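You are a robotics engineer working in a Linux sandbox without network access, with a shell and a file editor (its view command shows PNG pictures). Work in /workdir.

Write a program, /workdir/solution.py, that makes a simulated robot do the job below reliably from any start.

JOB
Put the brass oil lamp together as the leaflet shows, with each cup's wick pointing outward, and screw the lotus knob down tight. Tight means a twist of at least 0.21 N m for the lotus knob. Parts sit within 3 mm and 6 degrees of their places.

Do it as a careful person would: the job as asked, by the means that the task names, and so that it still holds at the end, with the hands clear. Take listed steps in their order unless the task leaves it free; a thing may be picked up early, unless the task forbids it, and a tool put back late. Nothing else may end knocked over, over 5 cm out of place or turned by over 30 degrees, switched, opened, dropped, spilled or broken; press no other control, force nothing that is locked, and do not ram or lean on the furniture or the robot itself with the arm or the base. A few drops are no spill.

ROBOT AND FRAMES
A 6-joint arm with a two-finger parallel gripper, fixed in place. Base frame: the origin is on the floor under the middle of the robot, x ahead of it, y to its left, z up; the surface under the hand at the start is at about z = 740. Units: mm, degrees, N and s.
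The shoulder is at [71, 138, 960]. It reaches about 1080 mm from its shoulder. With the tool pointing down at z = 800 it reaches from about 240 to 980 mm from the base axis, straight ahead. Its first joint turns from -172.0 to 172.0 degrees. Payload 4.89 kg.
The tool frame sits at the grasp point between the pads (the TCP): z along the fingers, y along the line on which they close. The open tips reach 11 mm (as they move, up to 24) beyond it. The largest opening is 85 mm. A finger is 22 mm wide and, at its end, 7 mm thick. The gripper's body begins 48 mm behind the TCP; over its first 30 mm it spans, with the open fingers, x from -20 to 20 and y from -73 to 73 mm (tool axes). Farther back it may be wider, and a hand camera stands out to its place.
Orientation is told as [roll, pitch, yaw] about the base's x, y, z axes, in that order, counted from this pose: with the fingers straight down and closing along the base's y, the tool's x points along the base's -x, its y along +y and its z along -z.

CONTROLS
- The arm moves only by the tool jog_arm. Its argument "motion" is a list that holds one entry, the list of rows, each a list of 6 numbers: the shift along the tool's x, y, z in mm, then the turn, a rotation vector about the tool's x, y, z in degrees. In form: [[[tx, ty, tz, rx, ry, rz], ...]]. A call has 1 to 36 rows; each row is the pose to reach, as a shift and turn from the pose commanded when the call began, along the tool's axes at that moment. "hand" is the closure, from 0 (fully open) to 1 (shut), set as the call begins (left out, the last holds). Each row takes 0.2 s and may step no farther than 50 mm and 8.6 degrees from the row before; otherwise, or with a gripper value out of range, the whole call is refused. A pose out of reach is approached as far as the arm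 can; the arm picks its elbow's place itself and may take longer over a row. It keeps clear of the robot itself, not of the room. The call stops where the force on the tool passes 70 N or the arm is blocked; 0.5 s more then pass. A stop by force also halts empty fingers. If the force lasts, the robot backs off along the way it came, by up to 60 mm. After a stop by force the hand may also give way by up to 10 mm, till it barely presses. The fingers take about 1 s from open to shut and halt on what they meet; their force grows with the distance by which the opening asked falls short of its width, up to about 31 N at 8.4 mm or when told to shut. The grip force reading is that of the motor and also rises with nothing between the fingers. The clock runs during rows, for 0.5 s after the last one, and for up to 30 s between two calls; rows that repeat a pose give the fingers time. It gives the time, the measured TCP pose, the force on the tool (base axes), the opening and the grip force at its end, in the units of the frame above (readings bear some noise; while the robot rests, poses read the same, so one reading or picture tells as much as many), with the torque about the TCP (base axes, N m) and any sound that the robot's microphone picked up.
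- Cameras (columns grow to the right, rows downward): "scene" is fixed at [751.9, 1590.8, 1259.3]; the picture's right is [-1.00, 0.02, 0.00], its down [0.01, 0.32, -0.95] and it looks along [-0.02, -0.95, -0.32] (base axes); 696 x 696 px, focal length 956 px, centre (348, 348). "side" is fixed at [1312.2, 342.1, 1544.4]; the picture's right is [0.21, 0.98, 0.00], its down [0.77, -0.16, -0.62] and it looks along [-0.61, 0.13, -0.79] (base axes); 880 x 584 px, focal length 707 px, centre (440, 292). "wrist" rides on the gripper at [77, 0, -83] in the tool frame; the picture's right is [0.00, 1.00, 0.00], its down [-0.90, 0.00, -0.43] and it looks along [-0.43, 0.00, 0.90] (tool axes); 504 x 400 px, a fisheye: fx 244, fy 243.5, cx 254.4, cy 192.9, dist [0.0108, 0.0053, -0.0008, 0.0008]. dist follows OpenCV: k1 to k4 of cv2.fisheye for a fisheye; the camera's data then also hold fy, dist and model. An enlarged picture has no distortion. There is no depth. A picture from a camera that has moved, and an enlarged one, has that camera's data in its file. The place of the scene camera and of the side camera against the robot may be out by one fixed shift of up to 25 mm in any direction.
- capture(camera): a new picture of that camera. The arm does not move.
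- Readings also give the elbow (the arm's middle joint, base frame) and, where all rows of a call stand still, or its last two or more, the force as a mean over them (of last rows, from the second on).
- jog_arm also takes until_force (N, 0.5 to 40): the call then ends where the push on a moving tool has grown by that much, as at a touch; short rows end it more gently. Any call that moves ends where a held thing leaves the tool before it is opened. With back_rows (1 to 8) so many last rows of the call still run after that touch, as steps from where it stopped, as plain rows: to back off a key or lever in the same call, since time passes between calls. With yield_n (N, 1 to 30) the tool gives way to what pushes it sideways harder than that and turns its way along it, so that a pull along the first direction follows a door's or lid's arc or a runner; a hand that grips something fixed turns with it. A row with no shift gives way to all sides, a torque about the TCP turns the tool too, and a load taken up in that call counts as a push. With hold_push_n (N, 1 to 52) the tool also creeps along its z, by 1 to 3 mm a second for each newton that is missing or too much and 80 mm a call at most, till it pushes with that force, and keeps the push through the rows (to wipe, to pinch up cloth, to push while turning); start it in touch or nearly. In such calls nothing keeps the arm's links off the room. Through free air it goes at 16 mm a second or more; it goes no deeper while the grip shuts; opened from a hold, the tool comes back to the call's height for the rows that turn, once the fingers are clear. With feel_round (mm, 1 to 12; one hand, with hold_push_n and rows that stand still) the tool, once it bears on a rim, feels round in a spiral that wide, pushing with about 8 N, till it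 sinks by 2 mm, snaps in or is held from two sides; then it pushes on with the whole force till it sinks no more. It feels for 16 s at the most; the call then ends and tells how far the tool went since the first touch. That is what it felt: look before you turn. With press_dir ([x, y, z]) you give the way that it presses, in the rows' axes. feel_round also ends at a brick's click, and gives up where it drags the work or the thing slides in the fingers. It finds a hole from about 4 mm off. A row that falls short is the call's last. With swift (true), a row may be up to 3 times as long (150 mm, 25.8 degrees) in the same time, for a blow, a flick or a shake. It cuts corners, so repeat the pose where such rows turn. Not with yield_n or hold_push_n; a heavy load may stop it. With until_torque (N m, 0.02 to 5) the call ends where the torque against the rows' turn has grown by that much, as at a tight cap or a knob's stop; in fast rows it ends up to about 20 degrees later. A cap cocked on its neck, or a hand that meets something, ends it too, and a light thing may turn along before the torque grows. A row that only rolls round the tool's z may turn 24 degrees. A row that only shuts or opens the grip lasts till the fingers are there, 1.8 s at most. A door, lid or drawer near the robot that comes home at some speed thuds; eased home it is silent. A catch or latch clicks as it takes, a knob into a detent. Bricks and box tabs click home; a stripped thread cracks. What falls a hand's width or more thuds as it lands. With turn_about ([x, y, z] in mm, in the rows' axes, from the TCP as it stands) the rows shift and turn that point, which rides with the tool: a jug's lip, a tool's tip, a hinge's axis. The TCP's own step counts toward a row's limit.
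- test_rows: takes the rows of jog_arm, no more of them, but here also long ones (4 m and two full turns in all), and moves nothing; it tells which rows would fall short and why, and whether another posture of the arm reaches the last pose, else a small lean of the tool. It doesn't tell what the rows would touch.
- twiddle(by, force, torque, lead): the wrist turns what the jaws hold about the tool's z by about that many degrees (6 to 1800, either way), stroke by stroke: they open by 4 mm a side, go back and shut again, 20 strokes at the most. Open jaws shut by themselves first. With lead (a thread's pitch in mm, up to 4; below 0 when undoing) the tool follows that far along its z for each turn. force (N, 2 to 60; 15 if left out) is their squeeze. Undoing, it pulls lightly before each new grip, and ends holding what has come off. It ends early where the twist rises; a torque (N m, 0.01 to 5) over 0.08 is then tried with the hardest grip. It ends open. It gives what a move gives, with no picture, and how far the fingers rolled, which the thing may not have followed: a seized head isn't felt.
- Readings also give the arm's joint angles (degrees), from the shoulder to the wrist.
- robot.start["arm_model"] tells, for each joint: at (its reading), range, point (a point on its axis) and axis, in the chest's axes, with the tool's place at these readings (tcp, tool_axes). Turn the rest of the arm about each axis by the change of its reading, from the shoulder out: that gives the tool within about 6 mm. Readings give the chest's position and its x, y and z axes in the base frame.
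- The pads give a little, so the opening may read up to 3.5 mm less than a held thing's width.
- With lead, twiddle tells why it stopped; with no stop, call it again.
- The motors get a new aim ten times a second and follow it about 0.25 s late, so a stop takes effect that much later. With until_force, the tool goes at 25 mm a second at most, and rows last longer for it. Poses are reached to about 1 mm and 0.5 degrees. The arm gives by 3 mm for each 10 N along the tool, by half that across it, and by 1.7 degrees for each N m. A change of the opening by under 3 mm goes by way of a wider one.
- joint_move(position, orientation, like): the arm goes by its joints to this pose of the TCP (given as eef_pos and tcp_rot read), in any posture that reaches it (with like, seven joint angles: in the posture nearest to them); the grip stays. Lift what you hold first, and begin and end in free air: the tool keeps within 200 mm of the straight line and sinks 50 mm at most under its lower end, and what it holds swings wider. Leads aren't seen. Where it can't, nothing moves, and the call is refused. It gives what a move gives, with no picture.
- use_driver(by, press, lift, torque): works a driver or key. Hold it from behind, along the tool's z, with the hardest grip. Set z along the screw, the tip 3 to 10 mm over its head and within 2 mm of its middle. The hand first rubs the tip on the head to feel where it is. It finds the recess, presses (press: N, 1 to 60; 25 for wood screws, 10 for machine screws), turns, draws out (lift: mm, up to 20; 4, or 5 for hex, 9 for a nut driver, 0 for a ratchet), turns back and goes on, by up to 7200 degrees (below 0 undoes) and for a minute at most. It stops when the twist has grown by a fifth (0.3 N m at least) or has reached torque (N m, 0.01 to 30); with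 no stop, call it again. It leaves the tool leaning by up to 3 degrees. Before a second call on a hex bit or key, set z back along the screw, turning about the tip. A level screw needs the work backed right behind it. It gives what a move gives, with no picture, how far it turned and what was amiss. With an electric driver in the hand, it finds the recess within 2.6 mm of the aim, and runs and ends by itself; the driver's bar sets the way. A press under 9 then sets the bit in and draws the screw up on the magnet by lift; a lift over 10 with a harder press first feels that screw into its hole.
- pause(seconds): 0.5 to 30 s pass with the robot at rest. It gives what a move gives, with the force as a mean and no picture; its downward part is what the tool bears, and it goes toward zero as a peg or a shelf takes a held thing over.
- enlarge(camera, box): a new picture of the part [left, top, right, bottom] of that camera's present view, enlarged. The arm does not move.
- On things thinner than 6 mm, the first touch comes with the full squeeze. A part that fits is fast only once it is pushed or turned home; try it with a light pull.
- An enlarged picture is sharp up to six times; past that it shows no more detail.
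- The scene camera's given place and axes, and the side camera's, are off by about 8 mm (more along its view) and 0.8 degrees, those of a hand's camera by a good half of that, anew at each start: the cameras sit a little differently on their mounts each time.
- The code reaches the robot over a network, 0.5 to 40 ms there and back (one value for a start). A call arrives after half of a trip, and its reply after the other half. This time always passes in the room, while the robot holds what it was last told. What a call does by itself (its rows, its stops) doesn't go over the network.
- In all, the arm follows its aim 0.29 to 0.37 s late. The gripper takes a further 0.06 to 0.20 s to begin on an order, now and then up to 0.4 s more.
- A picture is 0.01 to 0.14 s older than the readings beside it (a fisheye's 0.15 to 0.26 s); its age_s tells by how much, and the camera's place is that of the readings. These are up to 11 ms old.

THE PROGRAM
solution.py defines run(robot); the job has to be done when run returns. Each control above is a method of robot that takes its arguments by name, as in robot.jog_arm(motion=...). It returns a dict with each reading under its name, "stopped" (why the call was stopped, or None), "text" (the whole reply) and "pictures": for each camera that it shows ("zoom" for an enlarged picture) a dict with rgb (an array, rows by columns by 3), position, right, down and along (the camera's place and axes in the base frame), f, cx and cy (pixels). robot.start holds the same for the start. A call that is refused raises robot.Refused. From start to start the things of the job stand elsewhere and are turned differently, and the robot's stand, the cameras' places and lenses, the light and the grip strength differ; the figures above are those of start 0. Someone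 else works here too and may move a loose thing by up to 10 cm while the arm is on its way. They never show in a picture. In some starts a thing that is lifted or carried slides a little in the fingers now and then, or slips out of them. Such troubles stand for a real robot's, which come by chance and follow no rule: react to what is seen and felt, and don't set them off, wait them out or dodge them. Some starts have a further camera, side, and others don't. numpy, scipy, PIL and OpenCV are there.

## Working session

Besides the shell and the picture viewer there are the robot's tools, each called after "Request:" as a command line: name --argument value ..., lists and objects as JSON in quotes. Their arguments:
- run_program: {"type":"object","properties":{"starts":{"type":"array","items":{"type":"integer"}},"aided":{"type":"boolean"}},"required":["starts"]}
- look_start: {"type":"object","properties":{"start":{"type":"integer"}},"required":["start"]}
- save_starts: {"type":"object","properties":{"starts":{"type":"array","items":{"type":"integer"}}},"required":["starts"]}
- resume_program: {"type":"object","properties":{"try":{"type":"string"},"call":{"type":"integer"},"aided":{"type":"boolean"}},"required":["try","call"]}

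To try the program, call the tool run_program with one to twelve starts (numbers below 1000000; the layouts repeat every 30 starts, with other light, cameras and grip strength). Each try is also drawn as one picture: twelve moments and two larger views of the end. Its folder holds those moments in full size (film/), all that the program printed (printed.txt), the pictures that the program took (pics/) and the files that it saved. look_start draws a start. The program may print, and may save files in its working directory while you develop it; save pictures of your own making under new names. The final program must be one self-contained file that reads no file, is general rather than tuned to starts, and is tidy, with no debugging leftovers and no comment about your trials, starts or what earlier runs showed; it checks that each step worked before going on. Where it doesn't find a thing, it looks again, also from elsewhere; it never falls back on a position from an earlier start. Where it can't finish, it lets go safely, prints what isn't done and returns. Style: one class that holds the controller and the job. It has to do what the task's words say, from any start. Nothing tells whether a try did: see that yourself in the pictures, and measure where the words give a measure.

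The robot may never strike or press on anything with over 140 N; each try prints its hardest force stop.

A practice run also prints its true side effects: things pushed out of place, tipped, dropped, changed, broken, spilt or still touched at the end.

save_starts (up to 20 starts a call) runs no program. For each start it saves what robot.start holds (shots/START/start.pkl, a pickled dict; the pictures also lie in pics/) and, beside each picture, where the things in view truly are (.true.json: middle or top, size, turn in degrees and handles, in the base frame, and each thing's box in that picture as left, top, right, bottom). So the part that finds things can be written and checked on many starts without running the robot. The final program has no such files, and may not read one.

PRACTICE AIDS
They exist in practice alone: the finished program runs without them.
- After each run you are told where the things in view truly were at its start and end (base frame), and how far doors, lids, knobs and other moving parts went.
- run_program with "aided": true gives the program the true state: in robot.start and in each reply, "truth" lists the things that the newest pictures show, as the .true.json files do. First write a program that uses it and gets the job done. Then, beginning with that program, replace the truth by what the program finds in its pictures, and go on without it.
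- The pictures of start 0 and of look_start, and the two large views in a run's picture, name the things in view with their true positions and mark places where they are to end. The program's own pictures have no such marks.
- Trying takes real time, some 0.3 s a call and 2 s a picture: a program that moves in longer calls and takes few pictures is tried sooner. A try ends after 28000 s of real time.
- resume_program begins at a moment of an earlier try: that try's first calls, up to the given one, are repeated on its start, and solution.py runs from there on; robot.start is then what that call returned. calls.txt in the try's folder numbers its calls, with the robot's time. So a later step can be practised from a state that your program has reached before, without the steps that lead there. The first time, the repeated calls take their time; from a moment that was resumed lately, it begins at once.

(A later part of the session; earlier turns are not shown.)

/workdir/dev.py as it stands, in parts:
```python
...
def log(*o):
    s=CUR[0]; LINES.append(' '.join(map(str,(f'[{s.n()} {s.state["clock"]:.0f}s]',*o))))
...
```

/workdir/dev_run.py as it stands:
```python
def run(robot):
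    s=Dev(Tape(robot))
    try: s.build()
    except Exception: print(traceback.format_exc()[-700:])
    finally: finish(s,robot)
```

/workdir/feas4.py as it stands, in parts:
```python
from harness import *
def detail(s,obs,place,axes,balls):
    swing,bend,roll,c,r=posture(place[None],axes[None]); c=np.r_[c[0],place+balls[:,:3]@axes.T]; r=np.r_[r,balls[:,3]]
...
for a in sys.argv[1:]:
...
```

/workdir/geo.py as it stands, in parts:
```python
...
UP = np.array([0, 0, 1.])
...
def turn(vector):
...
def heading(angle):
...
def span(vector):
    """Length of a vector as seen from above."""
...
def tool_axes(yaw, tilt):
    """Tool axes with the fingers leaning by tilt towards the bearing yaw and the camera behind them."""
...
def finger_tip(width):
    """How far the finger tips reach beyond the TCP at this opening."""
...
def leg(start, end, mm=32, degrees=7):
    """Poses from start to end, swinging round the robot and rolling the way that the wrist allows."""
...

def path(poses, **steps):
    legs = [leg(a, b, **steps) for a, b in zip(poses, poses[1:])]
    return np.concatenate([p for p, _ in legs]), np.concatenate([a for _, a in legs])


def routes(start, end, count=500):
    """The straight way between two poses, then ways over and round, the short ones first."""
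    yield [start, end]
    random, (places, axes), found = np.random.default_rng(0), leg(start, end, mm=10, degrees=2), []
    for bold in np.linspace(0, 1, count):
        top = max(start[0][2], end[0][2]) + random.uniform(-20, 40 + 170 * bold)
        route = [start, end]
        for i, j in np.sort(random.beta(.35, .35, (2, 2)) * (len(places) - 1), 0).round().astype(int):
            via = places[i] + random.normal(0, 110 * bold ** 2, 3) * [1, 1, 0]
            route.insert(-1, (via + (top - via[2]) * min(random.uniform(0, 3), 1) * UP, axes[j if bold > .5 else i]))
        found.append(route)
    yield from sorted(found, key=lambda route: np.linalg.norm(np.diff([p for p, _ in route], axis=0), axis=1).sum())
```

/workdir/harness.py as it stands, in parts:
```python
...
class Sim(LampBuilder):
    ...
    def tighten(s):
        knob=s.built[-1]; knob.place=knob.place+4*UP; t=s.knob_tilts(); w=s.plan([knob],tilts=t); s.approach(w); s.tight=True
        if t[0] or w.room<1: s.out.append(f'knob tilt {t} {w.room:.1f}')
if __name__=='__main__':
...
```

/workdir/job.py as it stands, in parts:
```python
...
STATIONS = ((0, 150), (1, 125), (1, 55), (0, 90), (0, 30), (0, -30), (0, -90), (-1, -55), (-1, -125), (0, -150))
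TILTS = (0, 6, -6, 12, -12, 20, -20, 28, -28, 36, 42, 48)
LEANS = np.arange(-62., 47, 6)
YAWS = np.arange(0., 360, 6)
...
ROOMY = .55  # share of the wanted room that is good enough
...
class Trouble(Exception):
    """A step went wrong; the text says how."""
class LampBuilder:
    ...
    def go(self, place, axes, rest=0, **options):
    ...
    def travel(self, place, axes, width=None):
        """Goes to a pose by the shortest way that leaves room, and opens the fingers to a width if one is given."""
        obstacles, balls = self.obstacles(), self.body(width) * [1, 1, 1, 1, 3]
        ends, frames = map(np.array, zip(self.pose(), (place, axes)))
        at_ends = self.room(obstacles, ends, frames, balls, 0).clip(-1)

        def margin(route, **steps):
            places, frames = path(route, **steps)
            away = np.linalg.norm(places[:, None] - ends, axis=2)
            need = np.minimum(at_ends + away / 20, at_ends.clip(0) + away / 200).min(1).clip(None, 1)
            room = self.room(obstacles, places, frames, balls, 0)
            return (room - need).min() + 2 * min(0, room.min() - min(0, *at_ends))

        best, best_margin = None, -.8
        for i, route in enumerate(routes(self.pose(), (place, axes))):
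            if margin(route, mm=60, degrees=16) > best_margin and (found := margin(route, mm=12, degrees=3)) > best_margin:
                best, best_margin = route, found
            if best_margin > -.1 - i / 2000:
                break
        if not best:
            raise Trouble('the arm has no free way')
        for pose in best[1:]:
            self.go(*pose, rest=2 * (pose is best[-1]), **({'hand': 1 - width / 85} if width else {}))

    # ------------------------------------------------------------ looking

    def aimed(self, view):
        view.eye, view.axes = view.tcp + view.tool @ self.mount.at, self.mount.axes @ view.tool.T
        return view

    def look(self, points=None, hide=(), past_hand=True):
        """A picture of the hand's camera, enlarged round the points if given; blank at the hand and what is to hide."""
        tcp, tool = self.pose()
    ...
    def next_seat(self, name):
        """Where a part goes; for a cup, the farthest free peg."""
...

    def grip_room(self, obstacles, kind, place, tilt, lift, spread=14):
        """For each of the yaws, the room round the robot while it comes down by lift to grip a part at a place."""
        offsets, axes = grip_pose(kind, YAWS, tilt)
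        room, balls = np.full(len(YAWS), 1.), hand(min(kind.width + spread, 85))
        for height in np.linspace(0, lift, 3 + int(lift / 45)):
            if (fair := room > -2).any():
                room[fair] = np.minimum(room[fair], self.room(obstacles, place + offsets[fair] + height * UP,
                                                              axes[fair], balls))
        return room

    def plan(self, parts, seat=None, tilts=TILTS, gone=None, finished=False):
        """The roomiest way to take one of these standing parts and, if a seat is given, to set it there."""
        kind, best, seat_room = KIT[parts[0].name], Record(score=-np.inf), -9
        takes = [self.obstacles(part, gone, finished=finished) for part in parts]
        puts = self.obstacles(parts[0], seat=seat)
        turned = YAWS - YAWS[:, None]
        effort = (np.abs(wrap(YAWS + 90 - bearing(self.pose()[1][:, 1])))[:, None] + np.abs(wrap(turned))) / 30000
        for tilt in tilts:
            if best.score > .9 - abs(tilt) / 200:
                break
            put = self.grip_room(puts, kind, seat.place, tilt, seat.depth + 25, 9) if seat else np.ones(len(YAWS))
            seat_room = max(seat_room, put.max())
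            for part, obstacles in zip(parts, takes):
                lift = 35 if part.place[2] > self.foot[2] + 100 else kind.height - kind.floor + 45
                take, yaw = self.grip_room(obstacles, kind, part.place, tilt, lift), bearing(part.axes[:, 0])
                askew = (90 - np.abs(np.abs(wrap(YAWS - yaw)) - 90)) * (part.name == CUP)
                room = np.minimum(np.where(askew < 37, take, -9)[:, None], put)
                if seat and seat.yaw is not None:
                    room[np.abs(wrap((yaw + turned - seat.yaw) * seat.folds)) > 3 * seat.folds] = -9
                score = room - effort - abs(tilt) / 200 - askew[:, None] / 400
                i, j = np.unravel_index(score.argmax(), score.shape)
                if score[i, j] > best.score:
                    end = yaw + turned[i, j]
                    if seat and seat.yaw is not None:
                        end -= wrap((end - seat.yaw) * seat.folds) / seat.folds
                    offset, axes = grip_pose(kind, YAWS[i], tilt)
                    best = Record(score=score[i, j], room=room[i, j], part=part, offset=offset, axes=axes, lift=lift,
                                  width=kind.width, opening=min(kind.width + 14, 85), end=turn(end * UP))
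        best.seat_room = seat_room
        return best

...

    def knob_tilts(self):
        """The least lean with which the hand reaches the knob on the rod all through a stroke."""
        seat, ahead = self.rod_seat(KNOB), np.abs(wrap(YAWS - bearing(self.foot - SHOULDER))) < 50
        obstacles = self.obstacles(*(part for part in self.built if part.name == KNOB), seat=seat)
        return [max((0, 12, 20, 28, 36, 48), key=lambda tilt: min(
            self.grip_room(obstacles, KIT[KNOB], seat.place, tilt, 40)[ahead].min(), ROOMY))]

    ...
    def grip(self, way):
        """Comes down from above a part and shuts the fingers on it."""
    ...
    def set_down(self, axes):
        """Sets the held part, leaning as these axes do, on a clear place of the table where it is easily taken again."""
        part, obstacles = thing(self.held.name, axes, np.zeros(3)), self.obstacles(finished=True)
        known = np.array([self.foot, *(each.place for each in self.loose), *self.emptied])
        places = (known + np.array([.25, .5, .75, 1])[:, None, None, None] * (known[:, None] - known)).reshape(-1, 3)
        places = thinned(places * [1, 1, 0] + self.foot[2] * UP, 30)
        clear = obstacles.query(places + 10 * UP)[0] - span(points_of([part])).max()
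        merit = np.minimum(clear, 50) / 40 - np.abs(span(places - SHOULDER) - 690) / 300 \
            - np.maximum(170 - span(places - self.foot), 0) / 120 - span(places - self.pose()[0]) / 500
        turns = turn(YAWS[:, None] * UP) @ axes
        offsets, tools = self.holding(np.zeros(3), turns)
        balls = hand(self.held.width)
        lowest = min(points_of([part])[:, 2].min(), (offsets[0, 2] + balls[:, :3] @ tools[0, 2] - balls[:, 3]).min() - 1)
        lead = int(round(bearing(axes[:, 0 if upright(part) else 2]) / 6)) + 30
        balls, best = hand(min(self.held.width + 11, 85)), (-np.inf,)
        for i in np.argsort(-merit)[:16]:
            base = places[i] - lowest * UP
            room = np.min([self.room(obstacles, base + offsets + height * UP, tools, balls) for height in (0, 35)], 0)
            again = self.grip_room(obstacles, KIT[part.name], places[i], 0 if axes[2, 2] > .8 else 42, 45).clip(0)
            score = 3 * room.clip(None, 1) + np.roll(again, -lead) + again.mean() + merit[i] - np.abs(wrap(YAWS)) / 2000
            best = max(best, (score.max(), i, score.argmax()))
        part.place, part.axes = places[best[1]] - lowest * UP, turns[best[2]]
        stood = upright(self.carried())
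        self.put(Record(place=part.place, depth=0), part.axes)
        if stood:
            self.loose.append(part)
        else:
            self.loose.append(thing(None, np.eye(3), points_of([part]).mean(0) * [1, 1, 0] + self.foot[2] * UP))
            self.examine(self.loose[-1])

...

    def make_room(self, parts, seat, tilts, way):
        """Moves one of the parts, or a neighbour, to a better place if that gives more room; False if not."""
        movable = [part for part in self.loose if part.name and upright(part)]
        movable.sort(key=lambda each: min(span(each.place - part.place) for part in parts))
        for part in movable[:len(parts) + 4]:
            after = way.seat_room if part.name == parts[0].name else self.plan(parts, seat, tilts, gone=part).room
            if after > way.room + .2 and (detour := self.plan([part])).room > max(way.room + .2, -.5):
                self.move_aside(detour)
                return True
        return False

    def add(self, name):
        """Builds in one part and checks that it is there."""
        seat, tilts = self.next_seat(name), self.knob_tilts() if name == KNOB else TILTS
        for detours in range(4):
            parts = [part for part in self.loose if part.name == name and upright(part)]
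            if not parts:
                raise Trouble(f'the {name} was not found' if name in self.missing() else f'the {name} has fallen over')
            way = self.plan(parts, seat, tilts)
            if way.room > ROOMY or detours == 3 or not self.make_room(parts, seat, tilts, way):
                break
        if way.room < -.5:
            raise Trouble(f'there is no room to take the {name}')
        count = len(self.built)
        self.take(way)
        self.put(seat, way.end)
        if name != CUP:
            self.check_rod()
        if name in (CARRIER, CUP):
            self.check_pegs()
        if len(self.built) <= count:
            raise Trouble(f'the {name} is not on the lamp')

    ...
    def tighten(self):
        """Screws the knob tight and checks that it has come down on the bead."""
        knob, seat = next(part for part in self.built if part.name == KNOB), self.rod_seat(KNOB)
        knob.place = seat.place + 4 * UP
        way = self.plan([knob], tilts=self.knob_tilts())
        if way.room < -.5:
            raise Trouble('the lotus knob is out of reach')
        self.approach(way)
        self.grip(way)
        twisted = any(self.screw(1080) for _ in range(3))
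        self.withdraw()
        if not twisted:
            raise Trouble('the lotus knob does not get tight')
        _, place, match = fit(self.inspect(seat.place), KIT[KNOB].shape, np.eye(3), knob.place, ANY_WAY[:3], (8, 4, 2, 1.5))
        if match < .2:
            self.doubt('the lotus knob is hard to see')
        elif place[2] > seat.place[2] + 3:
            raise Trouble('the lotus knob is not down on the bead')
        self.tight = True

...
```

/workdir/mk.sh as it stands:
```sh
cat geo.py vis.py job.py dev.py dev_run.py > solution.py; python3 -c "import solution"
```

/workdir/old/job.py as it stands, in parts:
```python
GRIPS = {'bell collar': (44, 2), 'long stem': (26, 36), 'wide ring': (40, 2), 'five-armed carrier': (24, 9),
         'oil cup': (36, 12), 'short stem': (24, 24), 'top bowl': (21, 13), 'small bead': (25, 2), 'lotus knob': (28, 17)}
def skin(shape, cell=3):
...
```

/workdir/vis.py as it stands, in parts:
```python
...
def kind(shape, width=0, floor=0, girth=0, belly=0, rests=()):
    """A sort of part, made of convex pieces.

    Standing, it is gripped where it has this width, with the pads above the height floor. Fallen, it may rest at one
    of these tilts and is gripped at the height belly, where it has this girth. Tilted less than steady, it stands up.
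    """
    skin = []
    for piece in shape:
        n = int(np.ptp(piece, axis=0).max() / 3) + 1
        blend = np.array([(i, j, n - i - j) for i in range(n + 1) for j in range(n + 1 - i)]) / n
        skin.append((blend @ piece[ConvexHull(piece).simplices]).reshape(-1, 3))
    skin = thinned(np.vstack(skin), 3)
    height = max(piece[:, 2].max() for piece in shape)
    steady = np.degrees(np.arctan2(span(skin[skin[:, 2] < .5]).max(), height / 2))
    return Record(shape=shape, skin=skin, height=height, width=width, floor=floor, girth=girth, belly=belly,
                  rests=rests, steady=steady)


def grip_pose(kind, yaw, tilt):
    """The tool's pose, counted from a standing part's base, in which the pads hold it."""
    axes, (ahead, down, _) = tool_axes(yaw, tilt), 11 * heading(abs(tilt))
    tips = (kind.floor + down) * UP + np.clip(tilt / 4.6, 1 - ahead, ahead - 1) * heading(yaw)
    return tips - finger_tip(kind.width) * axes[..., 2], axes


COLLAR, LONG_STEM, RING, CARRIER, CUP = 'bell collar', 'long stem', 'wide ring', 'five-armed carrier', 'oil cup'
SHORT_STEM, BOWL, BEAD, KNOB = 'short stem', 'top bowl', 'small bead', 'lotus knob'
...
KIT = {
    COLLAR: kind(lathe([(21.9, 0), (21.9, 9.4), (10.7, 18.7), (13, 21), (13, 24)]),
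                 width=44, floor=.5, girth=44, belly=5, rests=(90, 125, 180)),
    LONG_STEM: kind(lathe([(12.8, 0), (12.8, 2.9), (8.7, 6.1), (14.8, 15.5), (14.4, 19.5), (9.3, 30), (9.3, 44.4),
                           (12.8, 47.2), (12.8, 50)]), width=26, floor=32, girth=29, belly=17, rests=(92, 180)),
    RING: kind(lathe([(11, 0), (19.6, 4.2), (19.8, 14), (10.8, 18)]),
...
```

```bash
cd /workdir && python3 - <<'E'
def edit(f,*pairs):
    s=open(f).read()
    for a,b in zip(pairs[::2],pairs[1::2]):
        assert s.count(a)==1,(f,s.count(a),a)
        s=s.replace(a,b)
    open(f,'w').write(s)
import inspect
open('ed.py','w').write('''def edit(f,*pairs):
    s=open(f).read()
    for a,b in zip(pairs[::2],pairs[1::2]):
        assert s.count(a)==1,(f,s.count(a),a)
        s=s.replace(a,b)
    open(f,'w').write(s)
def between(f,a,b,new):
    s=open(f).read(); i=s.index(a); j=s.index(b,i) if b else len(s)
    open(f,'w').write(s[:i]+new+s[j:])
''')
from ed import between
between('geo.py','def routes(',None,'''def find_route(start, end, margin):
    """The shortest of many ways between two poses whose margin is good, else the best to be had: (poses, margin)."""
    best, best_margin = [start, end], margin([start, end], 12)
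    if best_margin > -.1:
        return best, best_margin
    random, (places, axes), routes = np.random.default_rng(0), leg(start, end, mm=10, degrees=2), []
    for bold in np.linspace(0, 1, 250):
        top, route = max(start[0][2], end[0][2]) + random.uniform(-20, 40 + 170 * bold), [start, end]
        for i, j in np.sort(random.beta(.35, .35, (2, 2)) * (len(places) - 1), 0).round().astype(int):
            via = places[i] + random.normal(0, 110 * bold ** 2, 3) * [1, 1, 0]
            route.insert(-1, (via + (top - via[2]) * min(random.uniform(0, 3), 1) * UP, axes[j if bold > .5 else i]))
        routes.append(route)
    routes.sort(key=lambda route: np.linalg.norm(np.diff([place for place, _ in route], axis=0), axis=1).sum())
    best_margin = -np.inf
    for i in range(700):
        size = random.uniform(.2, 1)
        route = routes[i] if i < len(routes) else [start, *((
            place + random.normal(0, 30 * size, 3), turn(random.normal(0, 8 * size, 3)) @ frame)
            for place, frame in best[1:-1]), end]
        if margin(route, 60) > best_margin and (found := margin(route, 12)) > best_margin:
            best, best_margin = route, found
        if best_margin > -.1 - i / 3000:
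            break
    return best, best_margin
''')
edit('geo.py','''def path(poses, **steps):
    legs = [leg(a, b, **steps) for a, b in zip(poses, poses[1:])]''','''def path(poses, step):
    legs = [leg(a, b, mm=step, degrees=step / 4) for a, b in zip(poses, poses[1:])]''')
between('job.py','        best, best_margin = None, -.8','    # ------------------------------------------------------------ looking','''        route, found = find_route(self.pose(), (place, axes), margin)
        if found < -.8:
            raise Trouble('the arm has no free way')
        for pose in route[1:]:
            self.go(*pose, rest=2 * (pose is route[-1]), **({'hand': 1 - width / 85} if width else {}))

''')
edit('job.py','''        def margin(route, **steps):
            places, frames = path(route, **steps)''','''        def margin(route, step):
            places, frames = path(route, step)''',
"TILTS = (0, 6, -6, 12, -12, 20, -20, 28, -28, 36, 42, 48)\n","GRIPS = [(tilt, False) for tilt in (0, 6, -6, 12, -12, 20, -20, 28, -28, 36, 42, 48)] + [(36, True), (42, True)]\n",
"def grip_room(self, obstacles, kind, place, tilt, lift, spread=14):","def grip_room(self, obstacles, kind, place, grip, lift, spread=14):",
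"offsets, axes = grip_pose(kind, YAWS, tilt)","offsets, axes = grip_pose(kind, YAWS, *grip)",
"tilts=TILTS, gone","grips=GRIPS, gone",
'''        for tilt in tilts:
            if best.score > .9 - abs(tilt) / 200:
                break
            put = self.grip_room(puts, kind, seat.place, tilt, seat''','''        for grip in grips:
            cost = abs(grip[0]) / 200 + .35 * grip[1]
            if best.score > .9 - cost:
                break
            put = self.grip_room(puts, kind, seat.place, grip, seat''',
"part.place, tilt, lift)","part.place, grip, lift)","effort - abs(tilt) / 200 - askew","effort - cost - askew","grip_pose(kind, YAWS[i], tilt)","grip_pose(kind, YAWS[i], *grip)",
'''    def knob_tilts(self):
        """The least lean with''','''    def knob_grips(self):
        """The least leaning grip with''',
'''        return [max((0, 12, 20, 28, 36, 48), key=lambda tilt: min(
            self.grip_room(obstacles, KIT[KNOB], seat.place, tilt, 40)[ahead].min(), ROOMY))]''','''        return [max(((tilt, False) for tilt in (0, 12, 20, 28, 36, 48)), key=lambda grip: min(
            self.grip_room(obstacles, KIT[KNOB], seat.place, grip, 40)[ahead].min(), .8))]''',
"0 if axes[2, 2] > .8 else 42, 45)","(42 * (axes[2, 2] < .8), False), 45)",
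"def make_room(self, parts, seat, tilts, way)","def make_room(self, parts, seat, grips, way)","seat, tilts, gone=part","seat, grips, gone=part",
"seat, tilts = self.next_seat(name), self.knob_tilts() if name == KNOB else TILTS","seat, grips = self.next_seat(name), self.knob_grips() if name == KNOB else GRIPS",
"way = self.plan(parts, seat, tilts)","way = self.plan(parts, seat, grips)","make_room(parts, seat, tilts, way):\n                break","make_room(parts, seat, grips, way):\n                break","tilts=self.knob_tilts()","grips=self.knob_grips()")
between('vis.py','def grip_pose(','COLLAR, LONG_STEM, RING','''def grip_pose(kind, yaw, tilt, at_full_stretch):
    """The tool's pose, counted from a standing part's base, in which the pads hold it.

    At full stretch the hand stays further back and holds the part with the pads' far corners.
    """
    axes, (ahead, down, _) = tool_axes(yaw, tilt), 11 * heading(abs(tilt))
    beyond = np.clip(tilt / 4.6, 1 - ahead, ahead - 1)
    if at_full_stretch:
        beyond = max(ahead - (kind.shoulder - kind.floor - 5.5) * ahead / down, -1)
    tips = (kind.floor + down) * UP + beyond * heading(yaw)
    return tips - finger_tip(kind.width) * axes[..., 2], axes


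''')
edit('vis.py',"    return Record(shape=shape","    shoulder = skin[(span(skin) > width / 2 - 1.6) & (span(skin) < width / 2 + 1), 2].max(initial=0)\n    return Record(shape=shape","rests=rests, steady=steady)","rests=rests, steady=steady, shoulder=shoulder)",
"with the pads above the height floor. Fallen","with the pads between the heights floor and shoulder. Fallen")
edit('harness.py',"t=s.knob_tilts(); w=s.plan([knob],tilts=t)","t=s.knob_grips(); w=s.plan([knob],grips=t)","if t[0] or","if t[0][0] or")
E
python3 -c "
from replay import *
print({n:(round(k.shoulder,1),k.floor) for n,k in KIT.items()})"; (python3 harness.py 0 5 11 28 > /tmp/h1.txt 2>&1 &  python3 harness.py 14 16 25 17 > /tmp/h2.txt 2>&1; wait); cat /tmp/h1.txt /tmp/h2.txt
```

```text
{'bell collar': (np.float64(10.6), 0.5), 'long stem': (np.float64(49.7), 32), 'wide ring': (np.float64(14.6), 1), 'five-armed carrier': (np.float64(22.0), 9), 'oil cup': (np.float64(26.0), 11), 'short stem': (np.float64(36.0), 21), 'top bowl': (np.float64(26.0), 15), 'small bead': (np.float64(12.0), 1), 'lotus knob': (np.float64(33.5), 15)}
0 r736 100s aside top bowl 131; aside lotus knob 209; short stem r1029 room -0.33 t42
5 r848 66s bell collar r999 room 0.17 t42; aside short stem 357; twist room -0.1
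11 r701 53s wide ring r966 room 0.69 t36
28 r739 69s wide ring r951 room 0.47 t36; (path 0.5); (path 0.5); oil cup r782 room 0.91 t-0; oil cup r902 room 0.89 t-0
14 r754 53s aside oil cup 102
16 r832 58s oil cup r951 room 0.56 t42; aside oil cup 389; small bead r864 room 0.88 t-0; twist room -0.1
25 r746 76s aside short stem 216; oil cup r851 room 0.81 t-20; small bead r740 room 0.89 t-6
17 r882 42s knob tilt [(12, False)] 1.0; twist room -0.7
```

```bash
cd /workdir
sh mk.sh
```

```text
(no output)
```

Request:
run_program --starts '[1,17,2]' --aided true

```text
start 1: the program ran to its end; ended at 1277 s after 613 calls; force stops 0; side effects: none; picture: runs/024_start1/film.png
truly, at the start (base frame, mm): lamp foot middle [101.0, 806.0, 855.0], turned 176.0 degrees; bell collar middle [443.0, 861.0, 752.0], turned -105.0 degrees; long stem middle [361.0, 880.0, 765.0], turned 148.0 degrees; wide ring middle [285.0, 837.0, 749.0], turned 58.0 degrees; five-armed carrier middle [427.0, 623.0, 751.0], turned -180.0 degrees; short stem middle [199.0, 761.0, 758.0], turned -82.0 degrees; top bowl middle [261.0, 650.0, 753.0], turned -155.0 degrees; small bead middle [150.0, 613.0, 747.0], turned 165.0 degrees; oil cup middle [246.0, 915.0, 754.0], turned 91.0 degrees; oil cup middle [170.0, 679.0, 754.0], turned -80.0 degrees; oil cup middle [-63.0, 814.0, 754.0], turned -86.0 degrees; oil cup middle [-7.0, 563.0, 754.0], turned 77.0 degrees; oil cup middle [35.0, 670.0, 754.0], turned -59.0 degrees; lotus knob middle [-6.0, 790.0, 766.0], turned 94.0 degrees; leaflet middle [-310.0, 406.0, 873.0], turned -180.0 degrees; star die middle [-120.0, 595.0, 748.0], turned 0.0 degrees
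truly, at the end (base frame, mm): lamp foot middle [101.0, 806.0, 855.0], turned 176.0 degrees; bell collar middle [100.0, 805.0, 782.0], turned -105.0 degrees; long stem middle [101.0, 805.0, 819.0], turned 149.0 degrees; wide ring middle [101.0, 805.0, 853.0], turned 53.0 degrees; five-armed carrier middle [98.0, 811.0, 873.0], turned -153.0 degrees; short stem middle [101.0, 805.0, 902.0], turned -82.0 degrees; top bowl middle [101.0, 805.0, 933.0], turned -155.0 degrees; small bead middle [101.0, 806.0, 953.0], turned 167.0 degrees; oil cup middle [90.0, 736.0, 881.0], turned -98.0 degrees; oil cup middle [31.0, 794.0, 881.0], turned -171.0 degrees; oil cup middle [164.0, 773.0, 881.0], turned -26.0 degrees; oil cup middle [69.0, 867.0, 881.0], turned 117.0 degrees; oil cup middle [151.0, 855.0, 881.0], turned 46.0 degrees; lotus knob middle [101.0, 806.0, 986.0], turned 65.0 degrees; press barrel middle [-130.0, 765.0, 768.0], turned 0.0 degrees; wooden piston middle [-130.0, 680.0, 776.0], turned 0.0 degrees
WRONG small bead [-338.3, 580.9, 739.8] 0.0 leaflet [-310.0, 406.0, 873.0] -180.0 0 WRONG None [150.4, 615.6, 739.8] 0.0 small bead [150.0, 613.0, 747.0] 165.0 0
Trouble: the oil cup slipped out of the fingers.
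WRONG small bead [-338.5, 580.6, 739.8] 0.0 leaflet [-310.0, 406.0, 873.0] -180.0 0 WRONG None [150.3, 615.8, 739.8] 0.0 small bead [150.0, 613.0, 747.0] 165.0 0
Trouble: the oil cup slipped out of the fingers.
Trouble: the lamp is no longer where it was.
The lamp is built and its knob is tight.
built 13 tight True calls 613

start 17: the program ran to its end; ended at 1023 s after 517 calls; force stops 0; side effects: none; picture: runs/024_start17/film.png
truly, at the start (base frame, mm): lamp foot middle [773.0, 520.0, 855.0], turned -127.0 degrees; bell collar middle [653.0, 438.0, 752.0], turned -31.0 degrees; long stem middle [833.0, 396.0, 765.0], turned 62.0 degrees; wide ring middle [891.0, 304.0, 749.0], turned 179.0 degrees; five-armed carrier middle [763.0, 205.0, 751.0], turned 147.0 degrees; short stem middle [962.0, 391.0, 758.0], turned -44.0 degrees; top bowl middle [655.0, 301.0, 753.0], turned 37.0 degrees; small bead middle [629.0, 571.0, 747.0], turned -155.0 degrees; oil cup middle [609.0, 731.0, 754.0], turned -32.0 degrees; oil cup middle [511.0, 646.0, 754.0], turned 64.0 degrees; oil cup middle [458.0, 438.0, 754.0], turned -131.0 degrees; oil cup middle [519.0, 540.0, 754.0], turned -35.0 degrees; oil cup middle [702.0, 388.0, 754.0], turned -145.0 degrees; lotus knob middle [606.0, 643.0, 766.0], turned 37.0 degrees; leaflet middle [419.0, 218.0, 873.0], turned 134.0 degrees
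truly, at the end (base frame, mm): lamp foot middle [772.0, 520.0, 855.0], turned -127.0 degrees; bell collar middle [772.0, 520.0, 782.0], turned 28.0 degrees; long stem middle [772.0, 521.0, 819.0], turned 70.0 degrees; wide ring middle [773.0, 520.0, 853.0], turned -154.0 degrees; five-armed carrier middle [773.0, 526.0, 873.0], turned 172.0 degrees; short stem middle [772.0, 520.0, 902.0], turned -44.0 degrees; top bowl middle [772.0, 520.0, 933.0], turned 43.0 degrees; small bead middle [772.0, 520.0, 953.0], turned -156.0 degrees; oil cup middle [723.0, 470.0, 881.0], turned -135.0 degrees; oil cup middle [782.0, 589.0, 881.0], turned 80.0 degrees; oil cup middle [709.0, 551.0, 881.0], turned 153.0 degrees; oil cup middle [841.0, 531.0, 881.0], turned 10.0 degrees; oil cup middle [804.0, 457.0, 881.0], turned -62.0 degrees; lotus knob middle [772.0, 520.0, 986.0], turned 21.0 degrees; press barrel middle [449.0, 704.0, 768.0], turned -45.0 degrees; wooden piston middle [389.0, 643.0, 776.0], turned -45.0 degrees
Trouble: the lamp is no longer where it was.
The lamp is built and its knob is tight.
built 13 tight True calls 517

start 2: the program ran to its end; ended at 1212 s after 601 calls; force stops 0; side effects: none; picture: runs/024_start2/film.png
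truly, at the start (base frame, mm): lamp foot middle [316.0, 813.0, 855.0], turned 176.0 degrees; bell collar middle [432.0, 844.0, 752.0], turned 35.0 degrees; long stem middle [448.0, 737.0, 765.0], turned 142.0 degrees; wide ring middle [534.0, 873.0, 749.0], turned 55.0 degrees; five-armed carrier middle [503.0, 616.0, 751.0], turned 10.0 degrees; short stem middle [275.0, 510.0, 758.0], turned 124.0 degrees; top bowl middle [355.0, 662.0, 753.0], turned -101.0 degrees; small bead middle [75.0, 632.0, 747.0], turned 179.0 degrees; oil cup middle [245.0, 698.0, 754.0], turned 138.0 degrees; oil cup middle [156.0, 742.0, 754.0], turned -74.0 degrees; oil cup middle [-17.0, 789.0, 754.0], turned -80.0 degrees; oil cup middle [153.0, 611.0, 754.0], turned 99.0 degrees; oil cup middle [200.0, 832.0, 754.0], turned 0.0 degrees; lotus knob middle [44.0, 748.0, 766.0], turned 84.0 degrees; wooden piston middle [-80.0, 630.0, 776.0], turned 0.0 degrees; star die middle [-70.0, 545.0, 748.0], turned 0.0 degrees
truly, at the end (base frame, mm): lamp foot middle [316.0, 813.0, 855.0], turned 176.0 degrees; bell collar middle [316.0, 814.0, 782.0], turned 24.0 degrees; long stem middle [316.0, 813.0, 819.0], turned 144.0 degrees; wide ring middle [316.0, 813.0, 853.0], turned 48.0 degrees; five-armed carrier middle [315.0, 807.0, 873.0], turned -11.0 degrees; short stem middle [316.0, 813.0, 902.0], turned 123.0 degrees; top bowl middle [316.0, 814.0, 933.0], turned -101.0 degrees; small bead middle [317.0, 813.0, 953.0], turned -128.0 degrees; oil cup middle [378.0, 780.0, 881.0], turned -27.0 degrees; oil cup middle [286.0, 876.0, 881.0], turned 114.0 degrees; oil cup middle [246.0, 804.0, 881.0], turned -172.0 degrees; oil cup middle [303.0, 744.0, 881.0], turned -101.0 degrees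; oil cup middle [367.0, 861.0, 881.0], turned 44.0 degrees; lotus knob middle [316.0, 813.0, 986.0], turned 66.0 degrees
Trouble: the oil cup is not where it was.
Trouble: the fingers met something on the way to the small bead.
Trouble: the lamp is no longer where it was.
Trouble: the lamp is no longer where it was.
The lamp is built and its knob is tight.
built 13 tight True calls 601
```

```bash
cd /workdir; ls; wc -l geo.py vis.py job.py dev.py dev_run.py; ls runs | tail -8
```

```text
base.py
cal.py
calls.py
changes.py
ctl.py
det.py
dev.py
dev_drop.py
dev_run.py
dev_survey.py
dev_x.py
ed.py
exp.py
exp_views.py
feas.py
feas2.py
feas3.py
feas4.py
fkchk.py
geo.py
harness.py
held.pkl
held_data.py
job.py
kin.py
mk.sh
mont.py
mounts.pkl
moved.py
off.py
old
ov.py
pics
prof.py
prof2.py
rect.py
replay.py
runs
shots
slides.py
solution.py
st.py
st2.py
start0
stereo_fn.py
stock_off.py
stocks
summ.py
summ2.py
t1.py
t10.py
t11.py
t12.py
t13.py
t14.py
t15.py
t16.py
t17.py
t18.py
t19.py
t2.py
t20.py
t21.py
t21b.py
t22.py
t23.py
t3.py
t4.py
t5.py
t6.py
t7.py
t8.py
t9.py
tile.py
v
vis.py
when.py
  147 geo.py
  345 vis.py
  824 job.py
   87 dev.py
    5 dev_run.py
 1408 total
022_start9
023_start13
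023_start14
023_start19
023_start8
024_start1
024_start17
024_start2
```

```bash
cd /workdir; cat geo.py
```

```text
"""Puts the brass oil lamp together as its leaflet shows and screws the lotus knob tight."""
from collections import Counter
from contextlib import suppress
from itertools import product
from types import SimpleNamespace as Record

import cv2
import numpy as np
from scipy.ndimage import distance_transform_edt, maximum_filter
from scipy.spatial import ConvexHull, cKDTree
from scipy.spatial.transform import Rotation

UP = np.array([0, 0, 1.])
DOWN = np.diag([-1., 1, -1])
SHOULDER = np.array([60, 0, 960.])
TABLE = 740.


# ---------------------------------------------------------------- the robot's geometry

def turn(vector):
    return Rotation.from_rotvec(vector, degrees=True).as_matrix()


def rotvec(axes):
    return Rotation.from_matrix(axes).as_rotvec(degrees=True)


def wrap(angle):
    return (np.asarray(angle) + 180) % 360 - 180


def bearing(vector):
    return np.degrees(np.arctan2(vector[..., 1], vector[..., 0]))


def heading(angle):
    angle = np.radians(angle)
    return np.stack([np.cos(angle), np.sin(angle), 0 * angle], -1)


def span(vector):
    """Length of a vector as seen from above."""
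    return np.hypot(vector[..., 0], vector[..., 1])


def tool_axes(yaw, tilt):
    """Tool axes with the fingers leaning by tilt towards the bearing yaw and the camera behind them."""
    yaw, tilt = np.broadcast_arrays(yaw, tilt)
    return Rotation.from_euler('ZY', np.stack([yaw, -tilt], -1), degrees=True).as_matrix() @ DOWN


def posture(places, axes):
    """For tool poses: swing, elbow and roll angles, and the arm's links as balls (centres, radii)."""
    z = axes[:, :, 2]
    wrist = places - 242 * z - SHOULDER
    swing = bearing(wrist) - np.degrees(np.arcsin(np.clip(134 / span(wrist), -1, 1)))
    out, side = heading(swing), heading(swing + 90)
    link = np.cross(z, side)
    link /= np.linalg.norm(link, axis=1, keepdims=True)
    fore = wrist - 100 * link
    r, h = (fore * out).sum(1), fore[:, 2]
    bend = np.arccos(np.clip((r * r + h * h - 425 ** 2 - 392 ** 2) / (2 * 425 * 392), -1, 1))
    lean = np.arctan2(r, h) - np.arctan2(392 * np.sin(bend), 425 + 392 * np.cos(bend))
    elbow = 425 * (np.sin(lean)[:, None] * out + np.cos(lean)[:, None] * UP)
    x = axes[:, :, 0]
    roll = np.arctan2((np.cross(x, link) * z).sum(1), -(link * x).sum(1))
    end = fore - 127 * side
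    links = [(138 * side, elbow + 138 * side, 45, 16), (elbow + 138 * side, elbow + 152 * side, 87, 2),
             (elbow + 7 * side, elbow + 70 * side, 62, 2), (elbow + 7 * side, end, 38, 16), (end, end, 66, 1),
             (fore, wrist, 60, 3), (wrist, wrist + 110 * z, 42, 6)]
    centres = np.concatenate([np.linspace(a, b, n, axis=1) for a, b, _, n in links], 1) + SHOULDER
    radii = np.concatenate([np.full(n, radius) for _, _, radius, n in links])
    return swing, np.degrees(bend), np.degrees(roll), centres, radii


def finger_tip(width):
    """How far the finger tips reach beyond the TCP at this opening."""
    return np.sqrt(57.5 ** 2 - (width / 2 - 5.5) ** 2) - 33


def hand(width):
    """The hand as balls in the tool frame: x, y, z, radius and the room wanted round each."""
    y, tip = width / 2, finger_tip(width)
    knuckle = (y + 26, tip - 51)
    bars = []
    for s in (-1, 1):
        bars += [((x, s * (y + 3.5), tip - 3.5), (x, s * (y + 3.5), tip - 17), 3.5, 5) for x in (-7.5, 0, 7.5)]
        for x in (-6, 6):
            bars += [((x, s * (y + 6.5), tip - 24), (x, s * (y + 8), tip - 44), 7, 6),
                     ((x, s * (y + 16), tip - 47), (x, s * knuckle[0], knuckle[1]), 7, 8),
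                     ((x, s * knuckle[0], knuckle[1] - 12), (x, s * 60, -80), 9, 8)]
        bars += [((x, s * (y + 8), tip - 44), (x, s * 16, -66), 6, 6) for x in (-14, 14)]
    bars += [((0, -24, -82), (0, 24, -82), 22, 6), ((0, 0, -112), (0, 0, -130), 39, 6),
             ((-49, -12, -87), (-49, 12, -87), 5, 6), ((-39, 0, -99), (-39, 0, -106), 17, 6),
             ((82, 0, -94), (82, 0, -95), 19, 8), ((40, 0, -117), (66, 0, -104), 10, 8)]
    return np.array([(*p, radius, room) for a, b, radius, room in bars
                     for p in np.linspace(a, b, 2 + int(np.linalg.norm(np.subtract(a, b)) / radius / 1.6))])


def leg(start, end, mm=32, degrees=7):
    """Poses from start to end, swinging round the robot and rolling the way that the wrist allows."""
    (p0, a0), (p1, a1) = start, end
    swing, _, roll, _, _ = posture(np.array([p0, p1]), np.array([a0, a1]))
    spin = bearing(a1[:, 1]) - bearing(a0[:, 1])
    spin += 360 * np.round((wrap(swing[1] - swing[0]) - (roll[1] - roll[0]) - spin) / 360)
    lean = rotvec(turn(-spin * UP) @ a1 @ a0.T)
    polar = np.array([(span(p - SHOULDER), bearing(p - SHOULDER), p[2]) for p in (p0, p1)])
    change = polar[1] - polar[0]
    change[1] = wrap(change[1])
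    length = np.linalg.norm(change * [1, np.radians(polar[:, 0].max()), 1])
    count = int(1 + max(length / mm, np.hypot(spin, np.linalg.norm(lean)) / degrees))
    share = np.arange(1, count + 1)[:, None] / count
    radius, angle, z = (polar[0] + share * change).T
    places = SHOULDER * [1, 1, 0] + radius[:, None] * heading(angle) + z[:, None] * UP
    return places, turn(share * spin * UP) @ turn(share * lean) @ a0


def path(poses, step):
    legs = [leg(a, b, mm=step, degrees=step / 4) for a, b in zip(poses, poses[1:])]
    return np.concatenate([p for p, _ in legs]), np.concatenate([a for _, a in legs])


def find_route(start, end, margin):
    """The shortest of many ways between two poses whose margin is good, else the best to be had: (poses, margin)."""
    best, best_margin = [start, end], margin([start, end], 12)
    if best_margin > -.1:
        return best, best_margin
    random, (places, axes), routes = np.random.default_rng(0), leg(start, end, mm=10, degrees=2), []
    for bold in np.linspace(0, 1, 250):
        top, route = max(start[0][2], end[0][2]) + random.uniform(-20, 40 + 170 * bold), [start, end]
        for i, j in np.sort(random.beta(.35, .35, (2, 2)) * (len(places) - 1), 0).round().astype(int):
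            via = places[i] + random.normal(0, 110 * bold ** 2, 3) * [1, 1, 0]
            route.insert(-1, (via + (top - via[2]) * min(random.uniform(0, 3), 1) * UP, axes[j if bold > .5 else i]))
        routes.append(route)
    routes.sort(key=lambda route: np.linalg.norm(np.diff([place for place, _ in route], axis=0), axis=1).sum())
    best_margin = -np.inf
    for i in range(700):
        size = random.uniform(.2, 1)
        route = routes[i] if i < len(routes) else [start, *((
            place + random.normal(0, 30 * size, 3), turn(random.normal(0, 8 * size, 3)) @ frame)
            for place, frame in best[1:-1]), end]
        if margin(route, 60) > best_margin and (found := margin(route, 12)) > best_margin:
            best, best_margin = route, found
        if best_margin > -.1 - i / 3000:
            break
    return best, best_margin
```

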